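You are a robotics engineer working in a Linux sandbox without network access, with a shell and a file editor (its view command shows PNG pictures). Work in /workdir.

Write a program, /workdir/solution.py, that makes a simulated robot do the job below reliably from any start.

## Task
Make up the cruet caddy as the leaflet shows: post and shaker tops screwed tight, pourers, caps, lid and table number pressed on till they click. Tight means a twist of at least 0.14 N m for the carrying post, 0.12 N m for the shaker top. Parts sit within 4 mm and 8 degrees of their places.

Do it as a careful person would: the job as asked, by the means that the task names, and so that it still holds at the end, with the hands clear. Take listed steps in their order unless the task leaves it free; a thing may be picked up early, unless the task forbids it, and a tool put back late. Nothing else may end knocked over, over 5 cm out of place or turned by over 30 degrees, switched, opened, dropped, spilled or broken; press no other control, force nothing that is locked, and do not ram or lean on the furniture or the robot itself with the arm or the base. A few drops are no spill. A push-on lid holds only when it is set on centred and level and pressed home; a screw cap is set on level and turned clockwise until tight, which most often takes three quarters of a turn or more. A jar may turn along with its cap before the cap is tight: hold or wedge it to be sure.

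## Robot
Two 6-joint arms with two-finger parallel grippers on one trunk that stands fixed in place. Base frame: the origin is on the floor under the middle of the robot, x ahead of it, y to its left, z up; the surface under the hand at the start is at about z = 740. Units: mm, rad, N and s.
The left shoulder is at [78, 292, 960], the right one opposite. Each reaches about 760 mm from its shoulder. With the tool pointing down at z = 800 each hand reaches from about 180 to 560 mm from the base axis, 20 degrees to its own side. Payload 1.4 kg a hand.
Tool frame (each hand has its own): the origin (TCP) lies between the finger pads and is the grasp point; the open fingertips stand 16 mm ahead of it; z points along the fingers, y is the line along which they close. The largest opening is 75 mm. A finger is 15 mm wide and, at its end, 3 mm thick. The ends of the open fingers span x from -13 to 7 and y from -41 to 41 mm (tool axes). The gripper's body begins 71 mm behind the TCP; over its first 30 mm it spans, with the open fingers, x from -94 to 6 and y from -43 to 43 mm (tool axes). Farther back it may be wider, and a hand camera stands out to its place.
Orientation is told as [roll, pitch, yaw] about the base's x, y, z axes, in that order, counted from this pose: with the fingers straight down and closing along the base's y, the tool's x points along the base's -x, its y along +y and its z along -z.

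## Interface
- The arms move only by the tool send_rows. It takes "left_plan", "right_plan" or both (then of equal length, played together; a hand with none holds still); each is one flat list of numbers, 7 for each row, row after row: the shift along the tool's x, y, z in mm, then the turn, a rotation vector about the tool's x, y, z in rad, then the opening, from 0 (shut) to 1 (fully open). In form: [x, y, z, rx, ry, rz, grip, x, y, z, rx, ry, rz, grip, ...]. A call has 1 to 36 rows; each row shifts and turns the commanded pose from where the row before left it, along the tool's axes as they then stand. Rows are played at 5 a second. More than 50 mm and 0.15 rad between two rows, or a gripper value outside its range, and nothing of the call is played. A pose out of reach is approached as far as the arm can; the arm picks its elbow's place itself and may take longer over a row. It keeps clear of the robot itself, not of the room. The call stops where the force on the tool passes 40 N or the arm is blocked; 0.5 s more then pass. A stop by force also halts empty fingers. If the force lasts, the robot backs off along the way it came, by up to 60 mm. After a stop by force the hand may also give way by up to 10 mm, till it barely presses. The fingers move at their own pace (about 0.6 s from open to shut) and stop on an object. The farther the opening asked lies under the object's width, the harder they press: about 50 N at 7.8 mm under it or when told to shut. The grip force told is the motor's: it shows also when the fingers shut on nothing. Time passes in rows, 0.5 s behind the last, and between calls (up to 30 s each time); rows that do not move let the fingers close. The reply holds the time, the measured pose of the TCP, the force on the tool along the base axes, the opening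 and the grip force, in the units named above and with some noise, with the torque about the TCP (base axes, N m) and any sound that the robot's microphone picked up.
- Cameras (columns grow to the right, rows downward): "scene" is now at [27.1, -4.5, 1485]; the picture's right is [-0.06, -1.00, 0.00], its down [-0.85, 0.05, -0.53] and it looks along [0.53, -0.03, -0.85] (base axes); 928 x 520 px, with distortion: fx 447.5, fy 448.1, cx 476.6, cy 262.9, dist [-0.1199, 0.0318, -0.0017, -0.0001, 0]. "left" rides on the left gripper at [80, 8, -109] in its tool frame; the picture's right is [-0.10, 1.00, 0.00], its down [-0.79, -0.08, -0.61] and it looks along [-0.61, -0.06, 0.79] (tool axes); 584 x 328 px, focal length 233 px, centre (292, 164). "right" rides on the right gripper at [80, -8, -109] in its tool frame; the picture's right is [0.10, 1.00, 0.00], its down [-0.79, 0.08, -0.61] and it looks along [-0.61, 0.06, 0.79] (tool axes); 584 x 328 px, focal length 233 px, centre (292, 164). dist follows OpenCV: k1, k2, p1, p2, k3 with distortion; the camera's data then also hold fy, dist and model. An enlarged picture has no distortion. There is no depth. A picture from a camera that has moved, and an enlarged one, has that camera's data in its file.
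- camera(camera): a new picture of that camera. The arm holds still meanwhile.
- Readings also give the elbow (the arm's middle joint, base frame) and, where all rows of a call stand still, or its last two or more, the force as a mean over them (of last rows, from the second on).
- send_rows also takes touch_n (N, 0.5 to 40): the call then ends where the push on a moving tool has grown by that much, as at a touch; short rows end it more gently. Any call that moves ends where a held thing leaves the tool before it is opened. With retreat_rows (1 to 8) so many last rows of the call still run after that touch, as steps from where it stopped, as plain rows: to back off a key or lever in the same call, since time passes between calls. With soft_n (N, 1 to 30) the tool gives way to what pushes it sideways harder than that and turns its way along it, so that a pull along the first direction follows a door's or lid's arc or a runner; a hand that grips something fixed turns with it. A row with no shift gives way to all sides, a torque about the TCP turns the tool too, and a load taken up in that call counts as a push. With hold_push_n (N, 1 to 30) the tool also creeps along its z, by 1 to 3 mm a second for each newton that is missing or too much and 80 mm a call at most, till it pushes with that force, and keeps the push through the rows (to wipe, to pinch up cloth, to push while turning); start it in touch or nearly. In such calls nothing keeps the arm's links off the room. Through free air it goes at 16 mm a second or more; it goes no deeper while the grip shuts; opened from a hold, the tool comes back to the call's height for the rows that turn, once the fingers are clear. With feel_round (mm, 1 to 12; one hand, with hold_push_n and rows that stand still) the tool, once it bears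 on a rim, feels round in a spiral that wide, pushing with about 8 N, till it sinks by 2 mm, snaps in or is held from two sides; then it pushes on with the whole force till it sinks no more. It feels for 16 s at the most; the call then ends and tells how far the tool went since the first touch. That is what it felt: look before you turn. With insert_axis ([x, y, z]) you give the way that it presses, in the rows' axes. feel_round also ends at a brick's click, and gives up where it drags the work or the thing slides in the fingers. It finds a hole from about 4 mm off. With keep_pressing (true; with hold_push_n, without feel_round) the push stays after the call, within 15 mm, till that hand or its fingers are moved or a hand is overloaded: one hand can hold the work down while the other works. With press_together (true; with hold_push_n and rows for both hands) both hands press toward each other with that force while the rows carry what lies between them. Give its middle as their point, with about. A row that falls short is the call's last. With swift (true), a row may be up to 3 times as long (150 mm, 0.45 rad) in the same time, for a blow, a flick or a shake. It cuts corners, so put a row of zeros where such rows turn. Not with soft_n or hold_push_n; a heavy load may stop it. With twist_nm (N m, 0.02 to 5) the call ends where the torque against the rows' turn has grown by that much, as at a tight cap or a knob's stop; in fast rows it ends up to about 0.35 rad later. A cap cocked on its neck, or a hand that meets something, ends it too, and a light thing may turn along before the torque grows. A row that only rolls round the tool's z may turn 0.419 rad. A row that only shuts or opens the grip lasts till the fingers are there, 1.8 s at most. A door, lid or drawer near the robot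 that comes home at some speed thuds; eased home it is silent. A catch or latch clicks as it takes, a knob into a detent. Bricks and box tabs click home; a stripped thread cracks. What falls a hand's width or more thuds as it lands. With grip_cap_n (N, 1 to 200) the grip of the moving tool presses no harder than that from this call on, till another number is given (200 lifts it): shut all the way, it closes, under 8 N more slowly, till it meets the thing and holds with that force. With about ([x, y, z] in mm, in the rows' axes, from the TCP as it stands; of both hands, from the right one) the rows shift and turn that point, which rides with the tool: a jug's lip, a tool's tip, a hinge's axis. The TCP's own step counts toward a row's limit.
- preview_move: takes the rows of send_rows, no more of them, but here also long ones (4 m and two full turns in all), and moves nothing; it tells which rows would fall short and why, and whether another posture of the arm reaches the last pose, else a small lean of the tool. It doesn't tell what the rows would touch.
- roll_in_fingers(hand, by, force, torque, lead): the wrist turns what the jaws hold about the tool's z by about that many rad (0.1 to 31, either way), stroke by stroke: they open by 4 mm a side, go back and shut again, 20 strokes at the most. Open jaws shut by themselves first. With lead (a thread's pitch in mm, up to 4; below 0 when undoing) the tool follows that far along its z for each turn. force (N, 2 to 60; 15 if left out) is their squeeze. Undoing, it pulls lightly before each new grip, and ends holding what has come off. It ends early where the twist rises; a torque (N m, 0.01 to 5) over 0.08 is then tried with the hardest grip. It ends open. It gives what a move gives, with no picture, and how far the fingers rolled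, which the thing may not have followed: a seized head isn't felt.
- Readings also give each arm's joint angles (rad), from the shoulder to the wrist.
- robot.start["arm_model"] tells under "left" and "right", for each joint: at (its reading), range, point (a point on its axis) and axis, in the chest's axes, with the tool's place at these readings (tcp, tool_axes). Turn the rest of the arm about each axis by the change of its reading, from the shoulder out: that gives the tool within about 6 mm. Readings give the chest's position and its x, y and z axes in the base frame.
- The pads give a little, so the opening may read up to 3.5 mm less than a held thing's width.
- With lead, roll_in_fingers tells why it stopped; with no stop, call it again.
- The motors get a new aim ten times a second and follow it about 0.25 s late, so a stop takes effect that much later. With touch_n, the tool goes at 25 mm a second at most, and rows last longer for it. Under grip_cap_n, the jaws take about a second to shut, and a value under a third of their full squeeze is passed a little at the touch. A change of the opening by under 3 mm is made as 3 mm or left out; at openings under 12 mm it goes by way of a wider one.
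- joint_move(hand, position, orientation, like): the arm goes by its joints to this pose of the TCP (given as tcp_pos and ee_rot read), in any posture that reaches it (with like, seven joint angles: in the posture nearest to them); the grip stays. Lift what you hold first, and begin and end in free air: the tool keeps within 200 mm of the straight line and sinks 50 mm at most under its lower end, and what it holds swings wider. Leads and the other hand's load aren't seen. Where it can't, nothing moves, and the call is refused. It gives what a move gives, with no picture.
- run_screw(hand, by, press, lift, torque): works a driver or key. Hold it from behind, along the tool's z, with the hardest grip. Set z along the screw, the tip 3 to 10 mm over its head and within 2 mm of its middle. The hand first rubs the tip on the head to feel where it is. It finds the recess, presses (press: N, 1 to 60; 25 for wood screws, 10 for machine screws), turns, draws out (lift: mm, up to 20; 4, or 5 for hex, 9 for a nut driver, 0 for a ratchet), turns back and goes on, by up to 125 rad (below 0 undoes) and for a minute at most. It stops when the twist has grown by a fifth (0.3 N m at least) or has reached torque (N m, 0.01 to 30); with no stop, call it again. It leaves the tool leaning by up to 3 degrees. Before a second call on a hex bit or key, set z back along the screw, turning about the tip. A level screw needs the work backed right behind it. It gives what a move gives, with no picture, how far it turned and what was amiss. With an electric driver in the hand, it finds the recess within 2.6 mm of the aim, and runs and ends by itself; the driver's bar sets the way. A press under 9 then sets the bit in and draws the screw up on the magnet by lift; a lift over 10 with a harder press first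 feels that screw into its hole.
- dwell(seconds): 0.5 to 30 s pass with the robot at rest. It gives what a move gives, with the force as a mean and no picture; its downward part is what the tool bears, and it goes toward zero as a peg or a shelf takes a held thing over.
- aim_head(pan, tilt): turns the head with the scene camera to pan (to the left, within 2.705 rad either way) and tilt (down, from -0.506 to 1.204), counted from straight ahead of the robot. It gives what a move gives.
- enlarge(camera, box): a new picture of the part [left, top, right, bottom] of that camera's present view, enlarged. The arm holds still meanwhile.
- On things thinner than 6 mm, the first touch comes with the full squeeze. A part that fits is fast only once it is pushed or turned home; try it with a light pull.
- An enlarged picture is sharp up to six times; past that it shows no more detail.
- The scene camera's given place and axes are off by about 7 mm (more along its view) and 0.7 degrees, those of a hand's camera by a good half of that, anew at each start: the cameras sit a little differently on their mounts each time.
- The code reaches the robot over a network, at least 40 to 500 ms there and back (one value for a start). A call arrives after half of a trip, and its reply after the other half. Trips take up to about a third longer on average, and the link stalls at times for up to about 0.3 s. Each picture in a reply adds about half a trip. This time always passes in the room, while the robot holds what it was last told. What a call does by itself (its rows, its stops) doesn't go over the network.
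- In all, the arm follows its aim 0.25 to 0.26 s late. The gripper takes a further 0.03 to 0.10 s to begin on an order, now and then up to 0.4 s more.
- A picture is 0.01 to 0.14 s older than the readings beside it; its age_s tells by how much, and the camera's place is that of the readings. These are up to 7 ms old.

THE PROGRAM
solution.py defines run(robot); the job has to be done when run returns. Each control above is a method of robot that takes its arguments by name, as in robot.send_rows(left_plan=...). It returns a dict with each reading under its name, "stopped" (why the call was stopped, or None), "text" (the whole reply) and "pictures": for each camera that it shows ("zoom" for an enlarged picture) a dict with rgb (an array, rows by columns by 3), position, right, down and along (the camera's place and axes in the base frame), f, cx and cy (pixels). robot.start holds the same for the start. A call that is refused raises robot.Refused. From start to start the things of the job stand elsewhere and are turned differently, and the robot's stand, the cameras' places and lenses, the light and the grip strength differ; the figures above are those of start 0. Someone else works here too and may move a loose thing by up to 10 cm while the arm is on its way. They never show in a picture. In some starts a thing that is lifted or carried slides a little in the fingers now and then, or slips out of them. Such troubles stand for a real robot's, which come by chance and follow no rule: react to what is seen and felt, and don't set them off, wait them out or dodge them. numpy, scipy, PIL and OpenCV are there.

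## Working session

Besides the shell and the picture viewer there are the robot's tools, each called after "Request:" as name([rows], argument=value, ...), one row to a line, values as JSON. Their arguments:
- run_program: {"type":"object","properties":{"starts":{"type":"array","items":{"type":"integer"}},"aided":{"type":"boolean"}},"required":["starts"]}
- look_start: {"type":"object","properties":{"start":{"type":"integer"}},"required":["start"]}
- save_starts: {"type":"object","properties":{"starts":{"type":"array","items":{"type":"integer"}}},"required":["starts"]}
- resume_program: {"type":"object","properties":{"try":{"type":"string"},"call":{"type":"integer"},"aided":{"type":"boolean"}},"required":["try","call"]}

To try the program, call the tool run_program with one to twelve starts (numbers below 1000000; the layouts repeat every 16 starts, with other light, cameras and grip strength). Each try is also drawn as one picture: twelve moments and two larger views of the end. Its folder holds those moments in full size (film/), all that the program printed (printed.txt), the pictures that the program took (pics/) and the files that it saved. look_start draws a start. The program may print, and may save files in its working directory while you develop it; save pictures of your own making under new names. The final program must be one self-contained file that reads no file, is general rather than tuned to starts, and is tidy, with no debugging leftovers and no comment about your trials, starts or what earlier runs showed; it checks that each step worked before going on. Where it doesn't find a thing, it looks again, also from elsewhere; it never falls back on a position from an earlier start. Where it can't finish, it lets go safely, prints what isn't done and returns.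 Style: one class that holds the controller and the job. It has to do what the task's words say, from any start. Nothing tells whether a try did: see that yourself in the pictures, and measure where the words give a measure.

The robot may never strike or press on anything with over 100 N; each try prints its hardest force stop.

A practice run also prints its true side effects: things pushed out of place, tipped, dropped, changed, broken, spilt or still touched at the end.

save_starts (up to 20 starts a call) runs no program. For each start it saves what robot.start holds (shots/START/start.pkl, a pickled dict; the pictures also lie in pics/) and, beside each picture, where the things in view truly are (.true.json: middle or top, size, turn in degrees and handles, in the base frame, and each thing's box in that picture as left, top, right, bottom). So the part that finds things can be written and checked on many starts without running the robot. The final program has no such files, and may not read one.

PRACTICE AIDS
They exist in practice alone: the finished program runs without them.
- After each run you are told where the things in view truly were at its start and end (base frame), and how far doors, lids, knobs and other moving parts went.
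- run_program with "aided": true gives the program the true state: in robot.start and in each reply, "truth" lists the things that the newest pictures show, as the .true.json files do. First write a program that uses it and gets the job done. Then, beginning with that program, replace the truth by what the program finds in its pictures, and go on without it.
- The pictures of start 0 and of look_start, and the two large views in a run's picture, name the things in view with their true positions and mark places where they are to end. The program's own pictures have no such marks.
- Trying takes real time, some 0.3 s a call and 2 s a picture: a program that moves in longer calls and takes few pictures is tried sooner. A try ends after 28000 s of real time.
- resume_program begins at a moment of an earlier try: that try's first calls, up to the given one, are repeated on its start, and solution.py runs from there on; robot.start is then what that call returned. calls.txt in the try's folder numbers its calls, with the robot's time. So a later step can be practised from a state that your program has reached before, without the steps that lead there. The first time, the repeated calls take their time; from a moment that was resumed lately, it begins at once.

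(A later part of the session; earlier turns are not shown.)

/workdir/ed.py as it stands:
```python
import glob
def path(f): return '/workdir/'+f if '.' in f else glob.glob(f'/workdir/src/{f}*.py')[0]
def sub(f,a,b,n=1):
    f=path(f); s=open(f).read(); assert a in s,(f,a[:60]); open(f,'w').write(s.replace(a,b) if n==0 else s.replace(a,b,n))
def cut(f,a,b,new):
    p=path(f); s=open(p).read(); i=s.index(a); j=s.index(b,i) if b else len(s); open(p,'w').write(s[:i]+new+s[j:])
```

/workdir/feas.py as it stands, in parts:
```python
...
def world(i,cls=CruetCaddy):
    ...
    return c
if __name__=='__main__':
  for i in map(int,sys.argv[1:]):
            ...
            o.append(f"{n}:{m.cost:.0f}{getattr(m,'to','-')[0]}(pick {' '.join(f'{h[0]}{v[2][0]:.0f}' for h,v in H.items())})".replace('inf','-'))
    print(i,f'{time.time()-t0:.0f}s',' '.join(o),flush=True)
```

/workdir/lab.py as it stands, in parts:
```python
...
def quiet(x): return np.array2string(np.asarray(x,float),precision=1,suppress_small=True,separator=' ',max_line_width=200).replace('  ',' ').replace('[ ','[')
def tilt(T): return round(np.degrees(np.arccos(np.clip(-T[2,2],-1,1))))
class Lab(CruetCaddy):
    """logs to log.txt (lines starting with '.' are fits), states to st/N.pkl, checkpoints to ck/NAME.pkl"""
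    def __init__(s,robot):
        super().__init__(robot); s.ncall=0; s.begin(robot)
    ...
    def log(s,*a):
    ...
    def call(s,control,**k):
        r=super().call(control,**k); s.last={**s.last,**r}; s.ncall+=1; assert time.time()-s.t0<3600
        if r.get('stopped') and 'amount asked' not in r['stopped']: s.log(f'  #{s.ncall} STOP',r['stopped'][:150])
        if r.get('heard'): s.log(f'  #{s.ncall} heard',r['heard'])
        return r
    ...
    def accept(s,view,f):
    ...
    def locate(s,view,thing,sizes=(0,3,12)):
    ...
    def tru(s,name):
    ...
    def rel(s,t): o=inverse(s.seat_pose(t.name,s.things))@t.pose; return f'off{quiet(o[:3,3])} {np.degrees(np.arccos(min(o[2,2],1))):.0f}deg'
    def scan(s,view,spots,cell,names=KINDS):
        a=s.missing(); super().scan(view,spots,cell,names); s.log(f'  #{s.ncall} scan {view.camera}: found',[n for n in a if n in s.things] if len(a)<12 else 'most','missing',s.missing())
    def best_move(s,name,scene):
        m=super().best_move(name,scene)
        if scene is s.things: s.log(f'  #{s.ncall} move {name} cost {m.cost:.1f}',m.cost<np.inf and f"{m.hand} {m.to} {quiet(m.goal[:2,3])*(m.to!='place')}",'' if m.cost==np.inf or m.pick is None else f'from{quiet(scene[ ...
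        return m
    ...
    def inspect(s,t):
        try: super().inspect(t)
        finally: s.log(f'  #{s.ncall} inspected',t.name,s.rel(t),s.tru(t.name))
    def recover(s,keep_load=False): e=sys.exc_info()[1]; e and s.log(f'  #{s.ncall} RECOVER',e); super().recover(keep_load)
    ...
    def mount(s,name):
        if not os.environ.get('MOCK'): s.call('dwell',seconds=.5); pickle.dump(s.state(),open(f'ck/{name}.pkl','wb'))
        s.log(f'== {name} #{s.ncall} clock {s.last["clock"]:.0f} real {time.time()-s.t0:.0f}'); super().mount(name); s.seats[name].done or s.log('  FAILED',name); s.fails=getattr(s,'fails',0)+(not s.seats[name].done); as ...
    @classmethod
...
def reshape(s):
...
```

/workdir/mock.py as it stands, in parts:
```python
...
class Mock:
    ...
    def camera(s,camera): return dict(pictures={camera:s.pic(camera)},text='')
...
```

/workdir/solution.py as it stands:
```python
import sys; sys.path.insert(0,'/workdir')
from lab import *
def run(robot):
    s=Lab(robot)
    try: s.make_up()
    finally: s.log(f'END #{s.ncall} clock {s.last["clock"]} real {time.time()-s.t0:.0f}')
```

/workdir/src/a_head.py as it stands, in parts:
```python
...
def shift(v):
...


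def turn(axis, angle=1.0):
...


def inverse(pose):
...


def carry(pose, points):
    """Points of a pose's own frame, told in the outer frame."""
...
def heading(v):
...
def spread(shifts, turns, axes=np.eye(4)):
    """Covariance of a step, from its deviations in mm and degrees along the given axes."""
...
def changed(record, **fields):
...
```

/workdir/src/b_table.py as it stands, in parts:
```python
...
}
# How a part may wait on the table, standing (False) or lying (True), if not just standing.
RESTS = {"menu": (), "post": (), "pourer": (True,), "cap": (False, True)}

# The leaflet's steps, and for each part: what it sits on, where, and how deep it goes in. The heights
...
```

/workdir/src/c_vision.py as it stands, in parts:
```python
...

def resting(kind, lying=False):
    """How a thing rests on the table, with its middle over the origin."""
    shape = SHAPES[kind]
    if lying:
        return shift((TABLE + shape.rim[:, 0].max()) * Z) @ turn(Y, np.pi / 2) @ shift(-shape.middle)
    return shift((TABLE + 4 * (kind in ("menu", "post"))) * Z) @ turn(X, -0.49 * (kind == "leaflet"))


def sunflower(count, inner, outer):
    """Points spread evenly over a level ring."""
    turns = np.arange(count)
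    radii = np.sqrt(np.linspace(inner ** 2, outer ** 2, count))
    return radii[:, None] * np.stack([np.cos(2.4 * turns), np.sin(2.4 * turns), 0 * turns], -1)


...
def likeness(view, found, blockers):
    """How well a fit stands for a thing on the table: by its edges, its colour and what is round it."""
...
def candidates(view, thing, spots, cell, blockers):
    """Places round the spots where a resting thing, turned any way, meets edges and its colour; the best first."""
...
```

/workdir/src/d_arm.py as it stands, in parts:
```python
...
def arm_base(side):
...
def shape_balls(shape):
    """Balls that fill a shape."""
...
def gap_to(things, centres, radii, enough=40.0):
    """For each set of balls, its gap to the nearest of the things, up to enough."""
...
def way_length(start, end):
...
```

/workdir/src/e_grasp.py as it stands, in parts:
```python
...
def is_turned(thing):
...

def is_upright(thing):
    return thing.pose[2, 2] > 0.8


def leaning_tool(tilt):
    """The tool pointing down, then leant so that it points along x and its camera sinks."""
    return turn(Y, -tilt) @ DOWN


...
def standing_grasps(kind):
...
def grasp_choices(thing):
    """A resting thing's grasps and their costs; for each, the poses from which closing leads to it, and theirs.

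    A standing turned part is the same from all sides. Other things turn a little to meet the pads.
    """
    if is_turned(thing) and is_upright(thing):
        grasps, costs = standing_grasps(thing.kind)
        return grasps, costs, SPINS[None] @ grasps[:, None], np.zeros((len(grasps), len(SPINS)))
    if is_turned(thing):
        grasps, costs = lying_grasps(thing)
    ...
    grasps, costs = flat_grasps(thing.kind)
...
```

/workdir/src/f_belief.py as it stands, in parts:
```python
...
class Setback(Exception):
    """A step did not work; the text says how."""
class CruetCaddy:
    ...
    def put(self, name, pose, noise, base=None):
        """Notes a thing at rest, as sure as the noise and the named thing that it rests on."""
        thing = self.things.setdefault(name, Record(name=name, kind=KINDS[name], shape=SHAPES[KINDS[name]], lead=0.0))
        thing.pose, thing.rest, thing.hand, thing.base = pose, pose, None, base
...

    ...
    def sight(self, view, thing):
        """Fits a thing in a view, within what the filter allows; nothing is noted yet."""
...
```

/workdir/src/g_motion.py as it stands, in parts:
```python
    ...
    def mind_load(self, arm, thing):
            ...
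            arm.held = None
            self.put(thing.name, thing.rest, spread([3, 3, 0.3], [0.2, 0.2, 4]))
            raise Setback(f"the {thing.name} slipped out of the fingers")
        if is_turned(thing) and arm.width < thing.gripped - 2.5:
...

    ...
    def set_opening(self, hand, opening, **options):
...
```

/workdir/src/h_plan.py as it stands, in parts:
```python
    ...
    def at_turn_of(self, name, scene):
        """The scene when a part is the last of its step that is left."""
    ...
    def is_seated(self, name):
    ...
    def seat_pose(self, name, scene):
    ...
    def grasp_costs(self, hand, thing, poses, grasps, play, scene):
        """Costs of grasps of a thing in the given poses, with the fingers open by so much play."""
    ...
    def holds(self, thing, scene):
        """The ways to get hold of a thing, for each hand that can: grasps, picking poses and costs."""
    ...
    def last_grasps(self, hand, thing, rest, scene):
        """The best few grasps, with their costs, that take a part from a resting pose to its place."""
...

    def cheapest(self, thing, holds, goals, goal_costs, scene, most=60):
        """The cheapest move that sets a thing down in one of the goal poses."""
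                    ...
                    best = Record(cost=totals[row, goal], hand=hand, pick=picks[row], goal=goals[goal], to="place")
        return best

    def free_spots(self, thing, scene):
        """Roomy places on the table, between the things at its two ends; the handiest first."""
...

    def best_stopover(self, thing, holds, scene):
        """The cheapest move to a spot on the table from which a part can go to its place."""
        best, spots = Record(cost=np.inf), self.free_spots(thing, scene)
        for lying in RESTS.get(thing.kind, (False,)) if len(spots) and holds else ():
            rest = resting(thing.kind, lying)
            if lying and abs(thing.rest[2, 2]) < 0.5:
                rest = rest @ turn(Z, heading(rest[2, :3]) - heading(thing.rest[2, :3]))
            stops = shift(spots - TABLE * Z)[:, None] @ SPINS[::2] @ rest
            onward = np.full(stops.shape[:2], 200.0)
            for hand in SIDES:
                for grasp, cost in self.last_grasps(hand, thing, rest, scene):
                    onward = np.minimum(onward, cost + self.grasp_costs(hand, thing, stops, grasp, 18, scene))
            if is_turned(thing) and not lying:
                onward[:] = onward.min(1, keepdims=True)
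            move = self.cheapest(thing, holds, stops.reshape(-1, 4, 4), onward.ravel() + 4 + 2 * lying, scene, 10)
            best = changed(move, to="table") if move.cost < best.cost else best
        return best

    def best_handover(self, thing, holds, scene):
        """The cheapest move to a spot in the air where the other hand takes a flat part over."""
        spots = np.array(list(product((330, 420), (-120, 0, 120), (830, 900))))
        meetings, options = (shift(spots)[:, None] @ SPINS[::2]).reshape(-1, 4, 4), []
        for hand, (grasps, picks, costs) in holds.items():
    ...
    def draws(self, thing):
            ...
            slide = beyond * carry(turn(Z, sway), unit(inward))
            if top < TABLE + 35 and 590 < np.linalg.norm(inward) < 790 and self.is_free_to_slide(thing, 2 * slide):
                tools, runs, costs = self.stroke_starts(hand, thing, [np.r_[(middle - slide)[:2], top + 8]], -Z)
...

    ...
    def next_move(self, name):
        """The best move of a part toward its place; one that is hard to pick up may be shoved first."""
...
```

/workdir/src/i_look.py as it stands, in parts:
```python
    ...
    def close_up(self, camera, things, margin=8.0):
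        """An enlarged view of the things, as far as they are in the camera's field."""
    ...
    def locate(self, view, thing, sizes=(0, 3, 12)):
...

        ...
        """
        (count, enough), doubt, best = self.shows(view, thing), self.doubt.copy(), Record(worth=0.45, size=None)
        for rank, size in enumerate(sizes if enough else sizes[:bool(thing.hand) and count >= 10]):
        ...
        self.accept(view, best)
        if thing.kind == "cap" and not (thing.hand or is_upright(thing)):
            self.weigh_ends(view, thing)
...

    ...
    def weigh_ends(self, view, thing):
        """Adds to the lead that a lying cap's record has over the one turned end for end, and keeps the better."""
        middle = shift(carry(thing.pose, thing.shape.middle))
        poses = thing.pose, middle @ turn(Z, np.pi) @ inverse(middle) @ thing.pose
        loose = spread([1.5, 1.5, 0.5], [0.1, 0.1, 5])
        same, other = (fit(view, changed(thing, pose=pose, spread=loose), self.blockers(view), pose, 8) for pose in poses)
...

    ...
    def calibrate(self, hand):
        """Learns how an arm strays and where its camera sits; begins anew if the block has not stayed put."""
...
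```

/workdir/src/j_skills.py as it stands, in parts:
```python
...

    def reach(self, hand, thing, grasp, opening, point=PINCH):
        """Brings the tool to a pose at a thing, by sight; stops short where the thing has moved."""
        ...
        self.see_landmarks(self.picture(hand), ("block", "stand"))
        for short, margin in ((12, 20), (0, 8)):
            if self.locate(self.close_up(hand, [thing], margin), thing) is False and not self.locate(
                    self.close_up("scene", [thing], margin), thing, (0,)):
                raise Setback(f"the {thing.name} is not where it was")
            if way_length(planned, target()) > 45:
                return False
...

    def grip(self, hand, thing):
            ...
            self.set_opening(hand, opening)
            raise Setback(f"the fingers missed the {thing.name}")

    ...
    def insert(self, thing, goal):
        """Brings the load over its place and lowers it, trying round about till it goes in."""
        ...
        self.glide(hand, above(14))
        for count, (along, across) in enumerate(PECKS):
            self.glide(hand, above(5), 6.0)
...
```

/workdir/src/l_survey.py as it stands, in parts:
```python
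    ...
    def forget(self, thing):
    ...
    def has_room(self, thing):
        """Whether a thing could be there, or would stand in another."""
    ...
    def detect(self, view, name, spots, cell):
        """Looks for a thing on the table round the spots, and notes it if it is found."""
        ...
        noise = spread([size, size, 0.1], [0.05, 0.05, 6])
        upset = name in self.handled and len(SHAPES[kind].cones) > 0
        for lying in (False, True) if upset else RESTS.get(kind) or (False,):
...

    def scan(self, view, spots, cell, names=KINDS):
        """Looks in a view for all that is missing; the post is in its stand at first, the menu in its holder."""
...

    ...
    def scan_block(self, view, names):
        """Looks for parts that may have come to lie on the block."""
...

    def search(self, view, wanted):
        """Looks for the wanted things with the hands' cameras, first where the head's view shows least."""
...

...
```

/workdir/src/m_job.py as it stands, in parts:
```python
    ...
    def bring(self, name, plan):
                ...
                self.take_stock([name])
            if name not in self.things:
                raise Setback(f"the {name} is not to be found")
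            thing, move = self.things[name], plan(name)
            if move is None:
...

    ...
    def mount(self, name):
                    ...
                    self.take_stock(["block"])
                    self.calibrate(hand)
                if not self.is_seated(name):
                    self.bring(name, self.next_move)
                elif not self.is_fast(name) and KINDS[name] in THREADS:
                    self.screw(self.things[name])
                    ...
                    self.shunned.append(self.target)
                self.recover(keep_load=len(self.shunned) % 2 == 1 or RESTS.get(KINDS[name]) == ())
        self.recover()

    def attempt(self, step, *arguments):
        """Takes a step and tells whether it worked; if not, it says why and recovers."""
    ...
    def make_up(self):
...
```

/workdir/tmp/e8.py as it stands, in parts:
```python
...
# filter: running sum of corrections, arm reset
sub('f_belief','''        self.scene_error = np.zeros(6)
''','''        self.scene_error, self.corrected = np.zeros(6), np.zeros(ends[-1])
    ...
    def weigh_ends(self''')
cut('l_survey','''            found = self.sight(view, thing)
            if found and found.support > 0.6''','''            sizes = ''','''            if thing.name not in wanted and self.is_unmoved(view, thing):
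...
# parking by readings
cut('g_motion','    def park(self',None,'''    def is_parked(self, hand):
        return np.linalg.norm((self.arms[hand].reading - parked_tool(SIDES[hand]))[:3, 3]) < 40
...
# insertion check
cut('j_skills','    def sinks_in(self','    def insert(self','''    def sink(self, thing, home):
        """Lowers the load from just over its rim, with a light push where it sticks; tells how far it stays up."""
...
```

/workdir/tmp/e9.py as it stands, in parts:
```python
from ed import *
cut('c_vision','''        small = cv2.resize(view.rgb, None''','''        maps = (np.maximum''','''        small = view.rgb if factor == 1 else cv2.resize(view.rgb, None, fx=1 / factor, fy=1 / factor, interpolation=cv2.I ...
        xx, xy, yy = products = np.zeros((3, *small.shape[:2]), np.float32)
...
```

```bash
cd /workdir && cat > tmp/e20.py <<'E'
from ed import *
sub('b_table','''# How a part may wait on the table, standing (False) or lying (True), if not just standing.
RESTS = {"menu": (), "post": (), "pourer": (True,), "cap": (False, True)}
''','''# The ways to rest on the table, as quarter turns from upright, and those in which a part is set down, if not just standing.
STANDING, LYING, INVERTED = range(3)
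RESTS = {"menu": (), "post": (), "pourer": (LYING,), "cap": (STANDING, LYING)}
''')
cut('c_vision','def resting(','def sunflower','''def resting(kind, way=STANDING):
    """How a thing rests on the table, with its middle over the origin."""
    if way == STANDING:
        return shift((TABLE + 4 * (kind in ("menu", "post"))) * Z) @ turn(X, -0.49 * (kind == "leaflet"))
    pose = turn(Y, way * np.pi / 2) @ shift(-SHAPES[kind].middle)
    return shift((TABLE - carry(pose, SHAPES[kind].rim)[:, 2].min()) * Z) @ pose


def end_for_end(shape):
    return shift(shape.middle) @ turn(X, np.pi) @ shift(-shape.middle)


''')
sub('e_grasp','''def is_upright(thing):
    return thing.pose[2, 2] > 0.8
''','''def is_upright(thing):
    return thing.pose[2, 2] > 0.8


def way_of(pose):
    """The way to rest that a pose is nearest to."""
    return STANDING if pose[2, 2] > 0.8 else LYING if pose[2, 2] > -0.8 else INVERTED
''')
sub('e_grasp','''    if is_turned(thing) and is_upright(thing):
        grasps, costs = standing_grasps(thing.kind)
''','''    if is_turned(thing) and way_of(thing.pose) != LYING:
        grasps, costs = standing_grasps(thing.kind)
        grasps = grasps if is_upright(thing) else end_for_end(thing.shape) @ grasps
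''')
sub('f_belief','lead=0.0','lead=np.inf')
# planning
cut('h_plan','''        best, spots = Record(cost=np.inf), self.free_spots(thing, scene)
''','''        return best

    def best_handover''','''        best, spots = Record(cost=np.inf), self.free_spots(thing, scene)
        ways = RESTS.get(thing.kind, (STANDING,))
        if is_turned(thing) and way_of(thing.rest) != STANDING:
            ways = {*ways, LYING}
        for way in ways if len(spots) and holds else ():
            rest = resting(thing.kind, way)
            stops = shift(spots - TABLE * Z)[:, None] @ SPINS[::2] @ rest
            onward = np.full(stops.shape[:2], 60.0 if way_of(thing.rest) == INVERTED else 200.0)
            for hand in SIDES:
                for grasp, cost in self.last_grasps(hand, thing, rest, scene):
                    onward = np.minimum(onward, cost + self.grasp_costs(hand, thing, stops, grasp, 18, scene))
            if way == LYING:
                closing = next(iter(holds.values()))[0][0, :3, 1]
                stops = stops[:, :, None] @ turn(Z, np.pi / 2 - heading(closing)) @ SPINS[::18]
                onward = np.repeat(onward, 2, 1) + 2
            elif is_turned(thing):
                onward[:] = onward.min(1, keepdims=True)
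            move = self.cheapest(thing, holds, stops.reshape(-1, 4, 4), onward.ravel() + 4, scene, 10)
            best = changed(move, to="table") if move.cost < best.cost else best
''')
sub('h_plan','top < TABLE + 35 and','top < TABLE + 52 and')
# looking
sub('i_look','Record(worth=0.45, size=None)','Record(worth=0.5, size=None)')
sub('i_look','''        if thing.kind == "cap" and not (thing.hand or is_upright(thing)):''','''        if thing.lead < np.inf and not (thing.hand or thing.base):''')
sub('i_look','''        """Adds to the lead that a lying cap's record has over the one turned end for end, and keeps the better."""
        middle = shift(carry(thing.pose, thing.shape.middle))
        poses = thing.pose, middle @ turn(Z, np.pi) @ inverse(middle) @ thing.pose
''','''        """Adds to the lead that a part's pose has over the one turned end for end, and keeps the better."""
        poses = thing.pose, thing.pose @ end_for_end(thing.shape)
''')
cut('l_survey','''        upset = name in self.handled''','''    def scan(self''','''        ways = RESTS.get(kind, ())[-1:] or (STANDING,)
        if len(SHAPES[kind].cones) and (name in self.handled or name in self.doubted):
            ways = (STANDING, LYING, INVERTED)[:2 + (SHAPES[kind].height < 35)]
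        for way in ways:
            model = Record(name=name, kind=kind, shape=SHAPES[kind], pose=resting(kind, way))
            for pose in candidates(view, model, spots, cell, blockers):
                found = self.sight(view, self.put(name, pose, noise))
                del self.things[name]
                if found and found.seen >= 20 and self.has_room(found):
                    found.worth, found.start = likeness(view, found, blockers), pose
                    best = found if found.worth > best.worth else best
        if hasattr(best, "start"):
            self.put(name, best.start, noise).lead = 0.0 if INVERTED in ways or kind == "cap" else np.inf
            self.accept(view, best)

''')
sub('l_survey','''(name in self.handled or name in self.doubted)''','''name in self.handled''')
sub('l_survey','''    def search(self''','''    def look_anew(self, hand, thing):
        """Looks from near by how a loose part rests, whatever was thought of it; tells whether it is found."""
        if thing.name not in SEATS or thing.hand or thing.base:
            return False
        view, doubt = self.close_up(hand, [thing], 55), self.doubt.copy()
        self.handled.add(thing.name)
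        del self.things[thing.name]
        self.scan(view, carry(thing.pose, [thing.shape.middle]) * [1, 1, 0] + TABLE * Z, 70, [thing.name])
        self.scan_block(view, [thing.name])
        found, self.things[thing.name] = self.things.get(thing.name), thing
        if found:
            vars(thing).update(vars(found))
        else:
            self.doubt = doubt
        return bool(found)

    def search(self''')
sub('j_skills','''        for short, margin in ((12, 20), (0, 8)):
            if self.locate(self.close_up(hand, [thing], margin), thing) is False and not self.locate(
                    self.close_up("scene", [thing], margin), thing, (0,)):
                raise Setback(f"the {thing.name} is not where it was")
''','''        if thing.name in self.handled and thing.lead < np.inf:
            self.look_anew(hand, thing)
        for short, margin in ((12, 20), (0, 8)):
            if self.locate(self.close_up(hand, [thing], margin), thing) is False and not (
                    self.look_anew(hand, thing) or self.locate(self.close_up("scene", [thing], margin), thing, (0,))):
                raise self.lost(thing, f"the {thing.name} is not where it was")
''')
sub('j_skills','''            raise Setback(f"the fingers missed the {thing.name}")''','''            raise self.lost(thing, f"the fingers missed the {thing.name}")''')
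sub('j_skills','''    def reach(self''','''    def lost(self, thing, how):
        """The setback when a thing is not met where it was thought to be; a loose part has to be found anew."""
        if thing.name in SEATS and not (thing.hand or thing.base):
            self.forget(thing)
        return Setback(how)

    def reach(self''')
sub('j_skills','enumerate(PECKS):','enumerate(PECKS[:max(len(PECKS) - 3 * len(self.shunned), 4)]):')
sub('m_job','''            if name not in self.things:
                raise Setback(f"the {name} is not to be found")
''','''            if name not in self.things and name in self.handled and self.seats[name].base in self.things:
                return self.inspect(self.put(name, self.seat_pose(name, self.things), spread(2, 3), self.seats[name].base))
            if name not in self.things:
                raise Setback(f"the {name} is not to be found")
''')
sub('m_job','''                    self.calibrate(hand)
                if not self.is_seated(name):''','''                    self.calibrate(hand)
                if count and self.is_seated(name):
                    self.inspect(self.things[name])
                if not self.is_seated(name):''')
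E
python3 -c "import sys; sys.path.insert(0,'/workdir'); exec(open('tmp/e20.py').read())" && grep -n "resting(" *.py src/*.py | grep -v "^src/c_vision" | cut -c1-170
```

```text
feas.py:7:    if i==1: T['pourer 1'].pose=shift([490,-362,0])@turn(Z,np.pi)@resting('pourer',True)
feas.py:9:    c.put('leaflet',shift([740 if i not in(0,2) else 790,c.things['block'].pose[1,3]-20,0])@turn(Z,-1.48)@resting('leaflet'),spread(1,1)); c.reading_for=lambda 
why.py:17:      G=standing_grasps(k)[0]; L=lying_grasps(mk(k,resting(k,True)))[0]; print(k,len(G),'/',12*len(GRIPS[k]),np.unique(girth(SHAPES[k],G)),len(L),'/',24*len(GRI
src/h_plan.py:109:            rest = resting(thing.kind, way)
src/l_survey.py:25:            model = Record(name=name, kind=kind, shape=SHAPES[kind], pose=resting(kind, way))
```

```bash
cd /workdir && cat > tmp/e21.py <<'E'
from ed import *
sub('m_job','''                if count and self.is_seated(name):
                    self.inspect(self.things[name])
''','')
sub('m_job','''RESTS.get(KINDS[name]) == ())
''','''RESTS.get(KINDS[name]) == ())
                if self.is_seated(name):
                    self.attempt(self.inspect, self.things[name])
''')
sub('l_survey','0.0 if INVERTED in ways or kind == "cap"','0.0 if len(ways) > 1 or kind == "cap"')
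sub('g_motion','''            self.put(thing.name, thing.rest, spread([3, 3, 0.3], [0.2, 0.2, 4]))
''','''            self.put(thing.name, thing.rest, spread([3, 3, 0.3], [0.2, 0.2, 4])).lead = 0.0 if is_turned(thing) else np.inf
''')
E
python3 -c "import sys; sys.path.insert(0,'/workdir'); exec(open('tmp/e21.py').read())"
cat > fall.py <<'E'
"""fall.py NAME WAY N: plans the recovery of a part that has fallen near its start place, on N random layouts"""
from feas import *
def chain(c,n):
    out=[]
    for k in range(7):
        m=c.next_move(n); t=c.things[n]
        if m.cost>200: return False,out+['X']
        out.append(f'{m.to[0]}{m.cost:.0f}')
        if m.to=='place': return True,out
        pose=shift(m.slide)@t.pose if m.to=='shove' else m.goal
        if m.to=='table': out[-1]+='SLI'[way_of(pose)]
        c.put(n,pose,spread(.1,.1))
    return False,out
if __name__=='__main__':
  for spec in sys.argv[2:]:
    n,way=spec.split(':'); n=n.replace('_',' '); way=int(way); R=np.random.default_rng(1); res=[]; t0=time.time()
    for k in range(int(sys.argv[1])):
        i=int(R.integers(16)); c=world(i)
        if n not in c.things: continue
        S=c.at_turn_of(n,c.things)
        for o,t in S.items():
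            if t.pose is not c.things[o].pose: c.put(o,t.pose,spread(.1,.1),c.seats[o].base)
        p=c.things[n].pose[:3,3]; b=c.things['block'].pose[:3,3]
        for _ in range(99):
            q=p+(b-p)*R.uniform(0,.3)+R.normal(0,25,3); pose=shift([*q[:2],0])@turn(Z,R.uniform(0,7))@resting(KINDS[n],way); t=c.put(n,pose,spread(.1,.1))
            bl=shape_balls(t.shape)
            if gap_to([o for o in c.things.values() if o is not t],carry(pose,bl[:,:3])[None],bl[:,3])[0]>3: break
        ok,out=chain(c,n); r=min(np.linalg.norm((q-arm_base(s))[:2]) for s in(1,-1)); res.append(f"L{i}r{r:.0f}:"+'>'.join(out))
    print(spec,f'{time.time()-t0:.0f}s',' '.join(res),flush=True)
E
(./py fall.py 8 pepper:1 oil:1 post:1 pot:1 > tmp/f1.txt 2>&1 &) ; ./py fall.py 8 top_1:2 lid:1 lid:2 number:2 cap_1:2 2>&1 | tail; cat tmp/f1.txt
```

```text
top_1:2 21s L7r299:t13L>p2 L8r444:t13L>p2 L13r356:t13L>p2 L8r414:t13L>p2 L7r226:t13L>p2 L7r319:t13L>p2 L5r573:t14L>p2 L9r389:t13L>p2
lid:1 43s L7r496:p4 L8r383:p6 L15r457:p2 L2r687:s50>s45>s41>s45>s46>s49>X L14r506:t8L>p2 L4r356:p7 L5r343:p4 L0r488:t8L>p2
lid:2 25s L7r496:X L8r424:X L13r328:X L8r377:t13L>p2 L7r445:X L7r431:t14L>p3 L5r396:t15L>p2 L9r536:X
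number:2 16s L7r362:X L8r403:X L13r314:t13L>p1 L8r332:X L7r335:X L7r350:X L5r260:t16L>p1 L0r296:X
cap_1:2 22s L7r479:X L8r665:X L15r396:X L2r384:t22L>p2 L14r538:X L4r437:X L5r608:t23L>p2 L13r419:t22L>p2
pepper:1 19s L7r508:p8 L8r342:t20L>p1 L13r587:t10L>p1 L8r281:p2 L7r477:t8L>p2 L7r515:p2 L5r375:t9L>p1 L0r575:p13
oil:1 17s L7r309:t7L>p0 L8r658:t17L>p1 L4r497:p3 L8r629:s21>t25L>p0 L12r402:p8 L4r478:p1 L6r461:t6L>p0 L13r450:p4
post:1 19s L7r417:p15 L8r569:t27L>p0 L12r446:s9>t8L>p0 L10r509:t13L>p0 L15r507:t7L>p0 L2r479:p4 L5r372:p8 L0r462:t6L>p0
pot:1 26s L7r543:X L8r614:t11L>p2 L0r285:t8L>p2 L4r398:t8L>p2 L12r554:p12 L4r409:X L4r391:t8L>p2 L7r583:t11L>p2
```

```bash
cd /workdir && cat > tmp/e22.py <<'E'
from ed import *
cut('h_plan','    def cheapest(','    def free_spots','''    def cheapest(self, thing, holds, goals, goal_costs, scene, batch=60):
        """The cheapest move that sets a thing down in one of the goal poses, by the first batch of grasps that can."""
        best = Record(cost=np.inf)
        goals, goal_costs = goals[goal_costs < np.inf], goal_costs[goal_costs < np.inf]
        for first in range(0, 60, batch):
            for hand, (grasps, picks, costs) in holds.items():
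                if len(goals) and first < len(costs) and costs[first] < best.cost:
                    totals = self.grasp_costs(hand, thing, goals, grasps[first:first + batch, None], 10, scene)
                    totals += costs[first:first + batch, None] + goal_costs
                    row, goal = np.unravel_index(totals.argmin(), totals.shape)
                    if totals[row, goal] < best.cost:
                        best = Record(cost=totals[row, goal], hand=hand, pick=picks[first + row], goal=goals[goal], to="place")
            if best.cost < np.inf:
                break
        return best

''')
E
python3 -c "import sys; sys.path.insert(0,'/workdir'); exec(open('tmp/e22.py').read())"
(./py fall.py 12 pot:1 cap_1:2 > tmp/f1.txt 2>&1 &) ; ./py fall.py 12 lid:2 number:2 number:1 2>&1 | tail; sleep 20; cat tmp/f1.txt
```

```text
lid:2 41s L7r496:t13L>p2 L8r424:t13L>p2 L13r328:t13L>p2 L8r377:t13L>p2 L7r445:t13L>p2 L7r431:t14L>p3 L5r396:t15L>p2 L9r536:t13L>p2 L9r573:t13L>p2 L8r386:t14L>p2 L3r467:t16L>p3 L13r338:t13L>p2
number:2 31s L7r362:t13L>p1 L8r403:t13L>p1 L13r314:t13L>p1 L8r332:t13L>p1 L7r335:t13L>p1 L7r350:t13L>p1 L5r260:t16L>p1 L0r296:t13L>p1 L1r241:t14L>p1 L10r370:t12L>p1 L14r275:t13L>p1 L0r320:t13L>p1
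number:1 4s L7r362:p3 L8r403:p1 L13r314:p3 L8r332:p1 L7r335:p1 L7r350:p3 L5r260:p1 L0r296:p1 L1r241:p1 L10r370:p1 L14r275:p1 L0r320:p4
pot:1 38s L7r543:X L8r614:t11L>p2 L0r285:t8L>p2 L4r398:t8L>p2 L12r554:p12 L4r409:X L4r391:t8L>p2 L7r583:t11L>p2 L14r406:t10S>p4 L0r270:t8L>p2 L2r360:t8L>p2 L6r576:X
cap_1:2 36s L7r479:X L8r665:X L15r396:t22L>p2 L2r384:t22L>p2 L14r538:t26L>p2 L4r437:t22L>p2 L5r608:t23L>p2 L13r419:t22L>p2 L7r489:X L1r618:t22L>p2 L7r515:t25L>p2 L3r462:t22L>p2
```

```bash
cd /workdir && cat >> lab.py <<'E'
class DropLab(Lab):
    """lets the named parts fall early in their first transport, to exercise the recovery"""
    def follow(s,hand,way,pace,*a,**k):
        arm=s.arms[hand]
        if arm.held and arm.held.name in s.drops and np.ndim(pace):
            s.drops.remove(arm.held.name); far=np.cumsum(way_length(way[:-1],way[1:])); n=max(2,min(int(np.searchsorted(far,s.dice.uniform(20,130))),len(way)-1))
            super().follow(hand,way[:n+1],pace[:n]); s.log(f'  #{s.ncall} LET FALL {arm.held.name} from',quiet(carry(arm.held.pose,arm.held.shape.middle)),'axis',quiet(arm.held.pose[:3,2]))
            s.set_opening(hand,arm.width+12); s.set_opening(hand,0); return
        return super().follow(hand,way,pace,*a,**k)
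E
python3 - <<'E'
import sys; sys.path.insert(0,'/workdir')
from ed import *
sub('lab.py','assert time.time()-s.t0<3600','assert time.time()-s.t0<getattr(s,"limit",3000)')
sub('lab.py','assert s.fails<2','assert s.fails<3')
sub('lab.py',"""    def best_move(s,name,scene):""","""    def detect(s,view,name,spots,cell):
        super().detect(view,name,spots,cell); t=s.things.get(name)
        if t and name in s.handled: s.log(f'  #{s.ncall} {view.camera[0]} detected {name}',quiet(carry(t.pose,t.shape.middle)),'axis',quiet(t.pose[:3,2]),s.tru(name))
    def best_move(s,name,scene):""")
sub('lab.py','''{quiet(m.goal[:2,3])*(m.to!='place')}"''','''{(quiet(m.goal[:2,3])+'SLI'[way_of(m.goal)])*(m.to!='place')}"''')
sub('lab.py',"""        finally: s.log(f'  #{s.ncall} inspected',t.name,s.rel(t),s.tru(t.name))""","""        finally: s.log(f'  #{s.ncall} inspected',t.name,s.seats[t.name].base in s.things and s.rel(t),s.tru(t.name))""")
E
cat > drop_solution.py <<'E'
import sys; sys.path.insert(0,'/workdir')
from lab import *
def run(robot):
    s=DropLab(robot); s.dice=np.random.default_rng(int(os.getcwd().split('start')[-1].split('/')[0])); s.limit=4200
    s.drops=[n for n in SEATS if n!='menu' and s.dice.random()<0.45]; s.log('drops',s.drops)
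    try: s.make_up()
    finally: s.log(f'END #{s.ncall} clock {s.last["clock"]} real {time.time()-s.t0:.0f}')
E
cat tmp/mm.sh; bash tmp/mm.sh 3 9 2>&1 | tail; free -m; rm -rf runs/*/pics
```

```text
cd /workdir; sed -i "s#mock_start0'#mock_start0'#" tmp/m.py
run(){ for i in "$@"; do mkdir -p tmp/mk$i; sed "s#tmp/mock_start0#tmp/mk$i#g" tmp/m.py > tmp/mk$i/m.py; ./py tmp/mk$i/m.py $i 2>&1 | uniq | tail -3 | cut -c1-200 > tmp/mk$i/out; done; }
A=(); B=(); k=0; for i in "$@"; do if ((k%2)); then B+=($i); else A+=($i); fi; k=$((k+1)); done
run "${A[@]}" & run "${B[@]}"; wait
for i in "$@"; do cat tmp/mk$i/out | grep -v 'made up'; grep -h 'arc ' tmp/mk$i/log$i.txt | awk '{printf "%s %s/%s; ", $3,$4,$6}'; grep -c 'stop \[.*from' tmp/mk$i/log$i.txt; grep -h RECOVER tmp/mk$i/log$i.txt | grep -v None | cut -d' ' -f5- | uniq | head -3; done
top 2: the top 2 is not to be found
Not done: top 2
3 1065 1174 134 []
left 200deg/10; left 160deg/48; 0
the top 2 is not to be found
9 1097 1218 118 []
left 200deg/10; left 85deg/40; left 110deg/15; 0
               total        used        free      shared  buff/cache   available
Mem:            3984         399        3352          13         492        3584
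Swap:              0           0           0
```

```bash
cd /workdir && cp drop_solution.py solution.py && python3 -c "
import numpy as np
S='post number menu napkins oil vinegar p1 p2 c1 c2 salt pot pepper t1 t2 lid'.split()
for i in (54,62,63,80,87,81,82,88):
    d=np.random.default_rng(i); print(i,[n for n in S if n!='menu' and d.random()<0.45])"
```

```text
54 ['post', 'napkins', 'vinegar', 'c1', 't1', 't2']
62 ['oil', 'salt', 'pepper', 't1', 't2', 'lid']
63 ['napkins', 'vinegar', 'p1', 'p2', 'c1', 'c2', 't1', 't2', 'lid']
80 ['number', 'napkins', 'p1', 'salt', 'pepper', 't2']
87 ['napkins', 'vinegar', 'p1', 'salt', 'pepper', 't1', 't2']
81 ['post', 'number', 'vinegar', 'c1', 'c2', 'salt', 't1', 'lid']
82 ['napkins', 'vinegar', 'p2', 'c1', 'salt', 'pepper', 't2', 'lid']
88 ['post', 'p1', 'p2', 'c1', 'c2', 'salt', 'pot', 't2']
```

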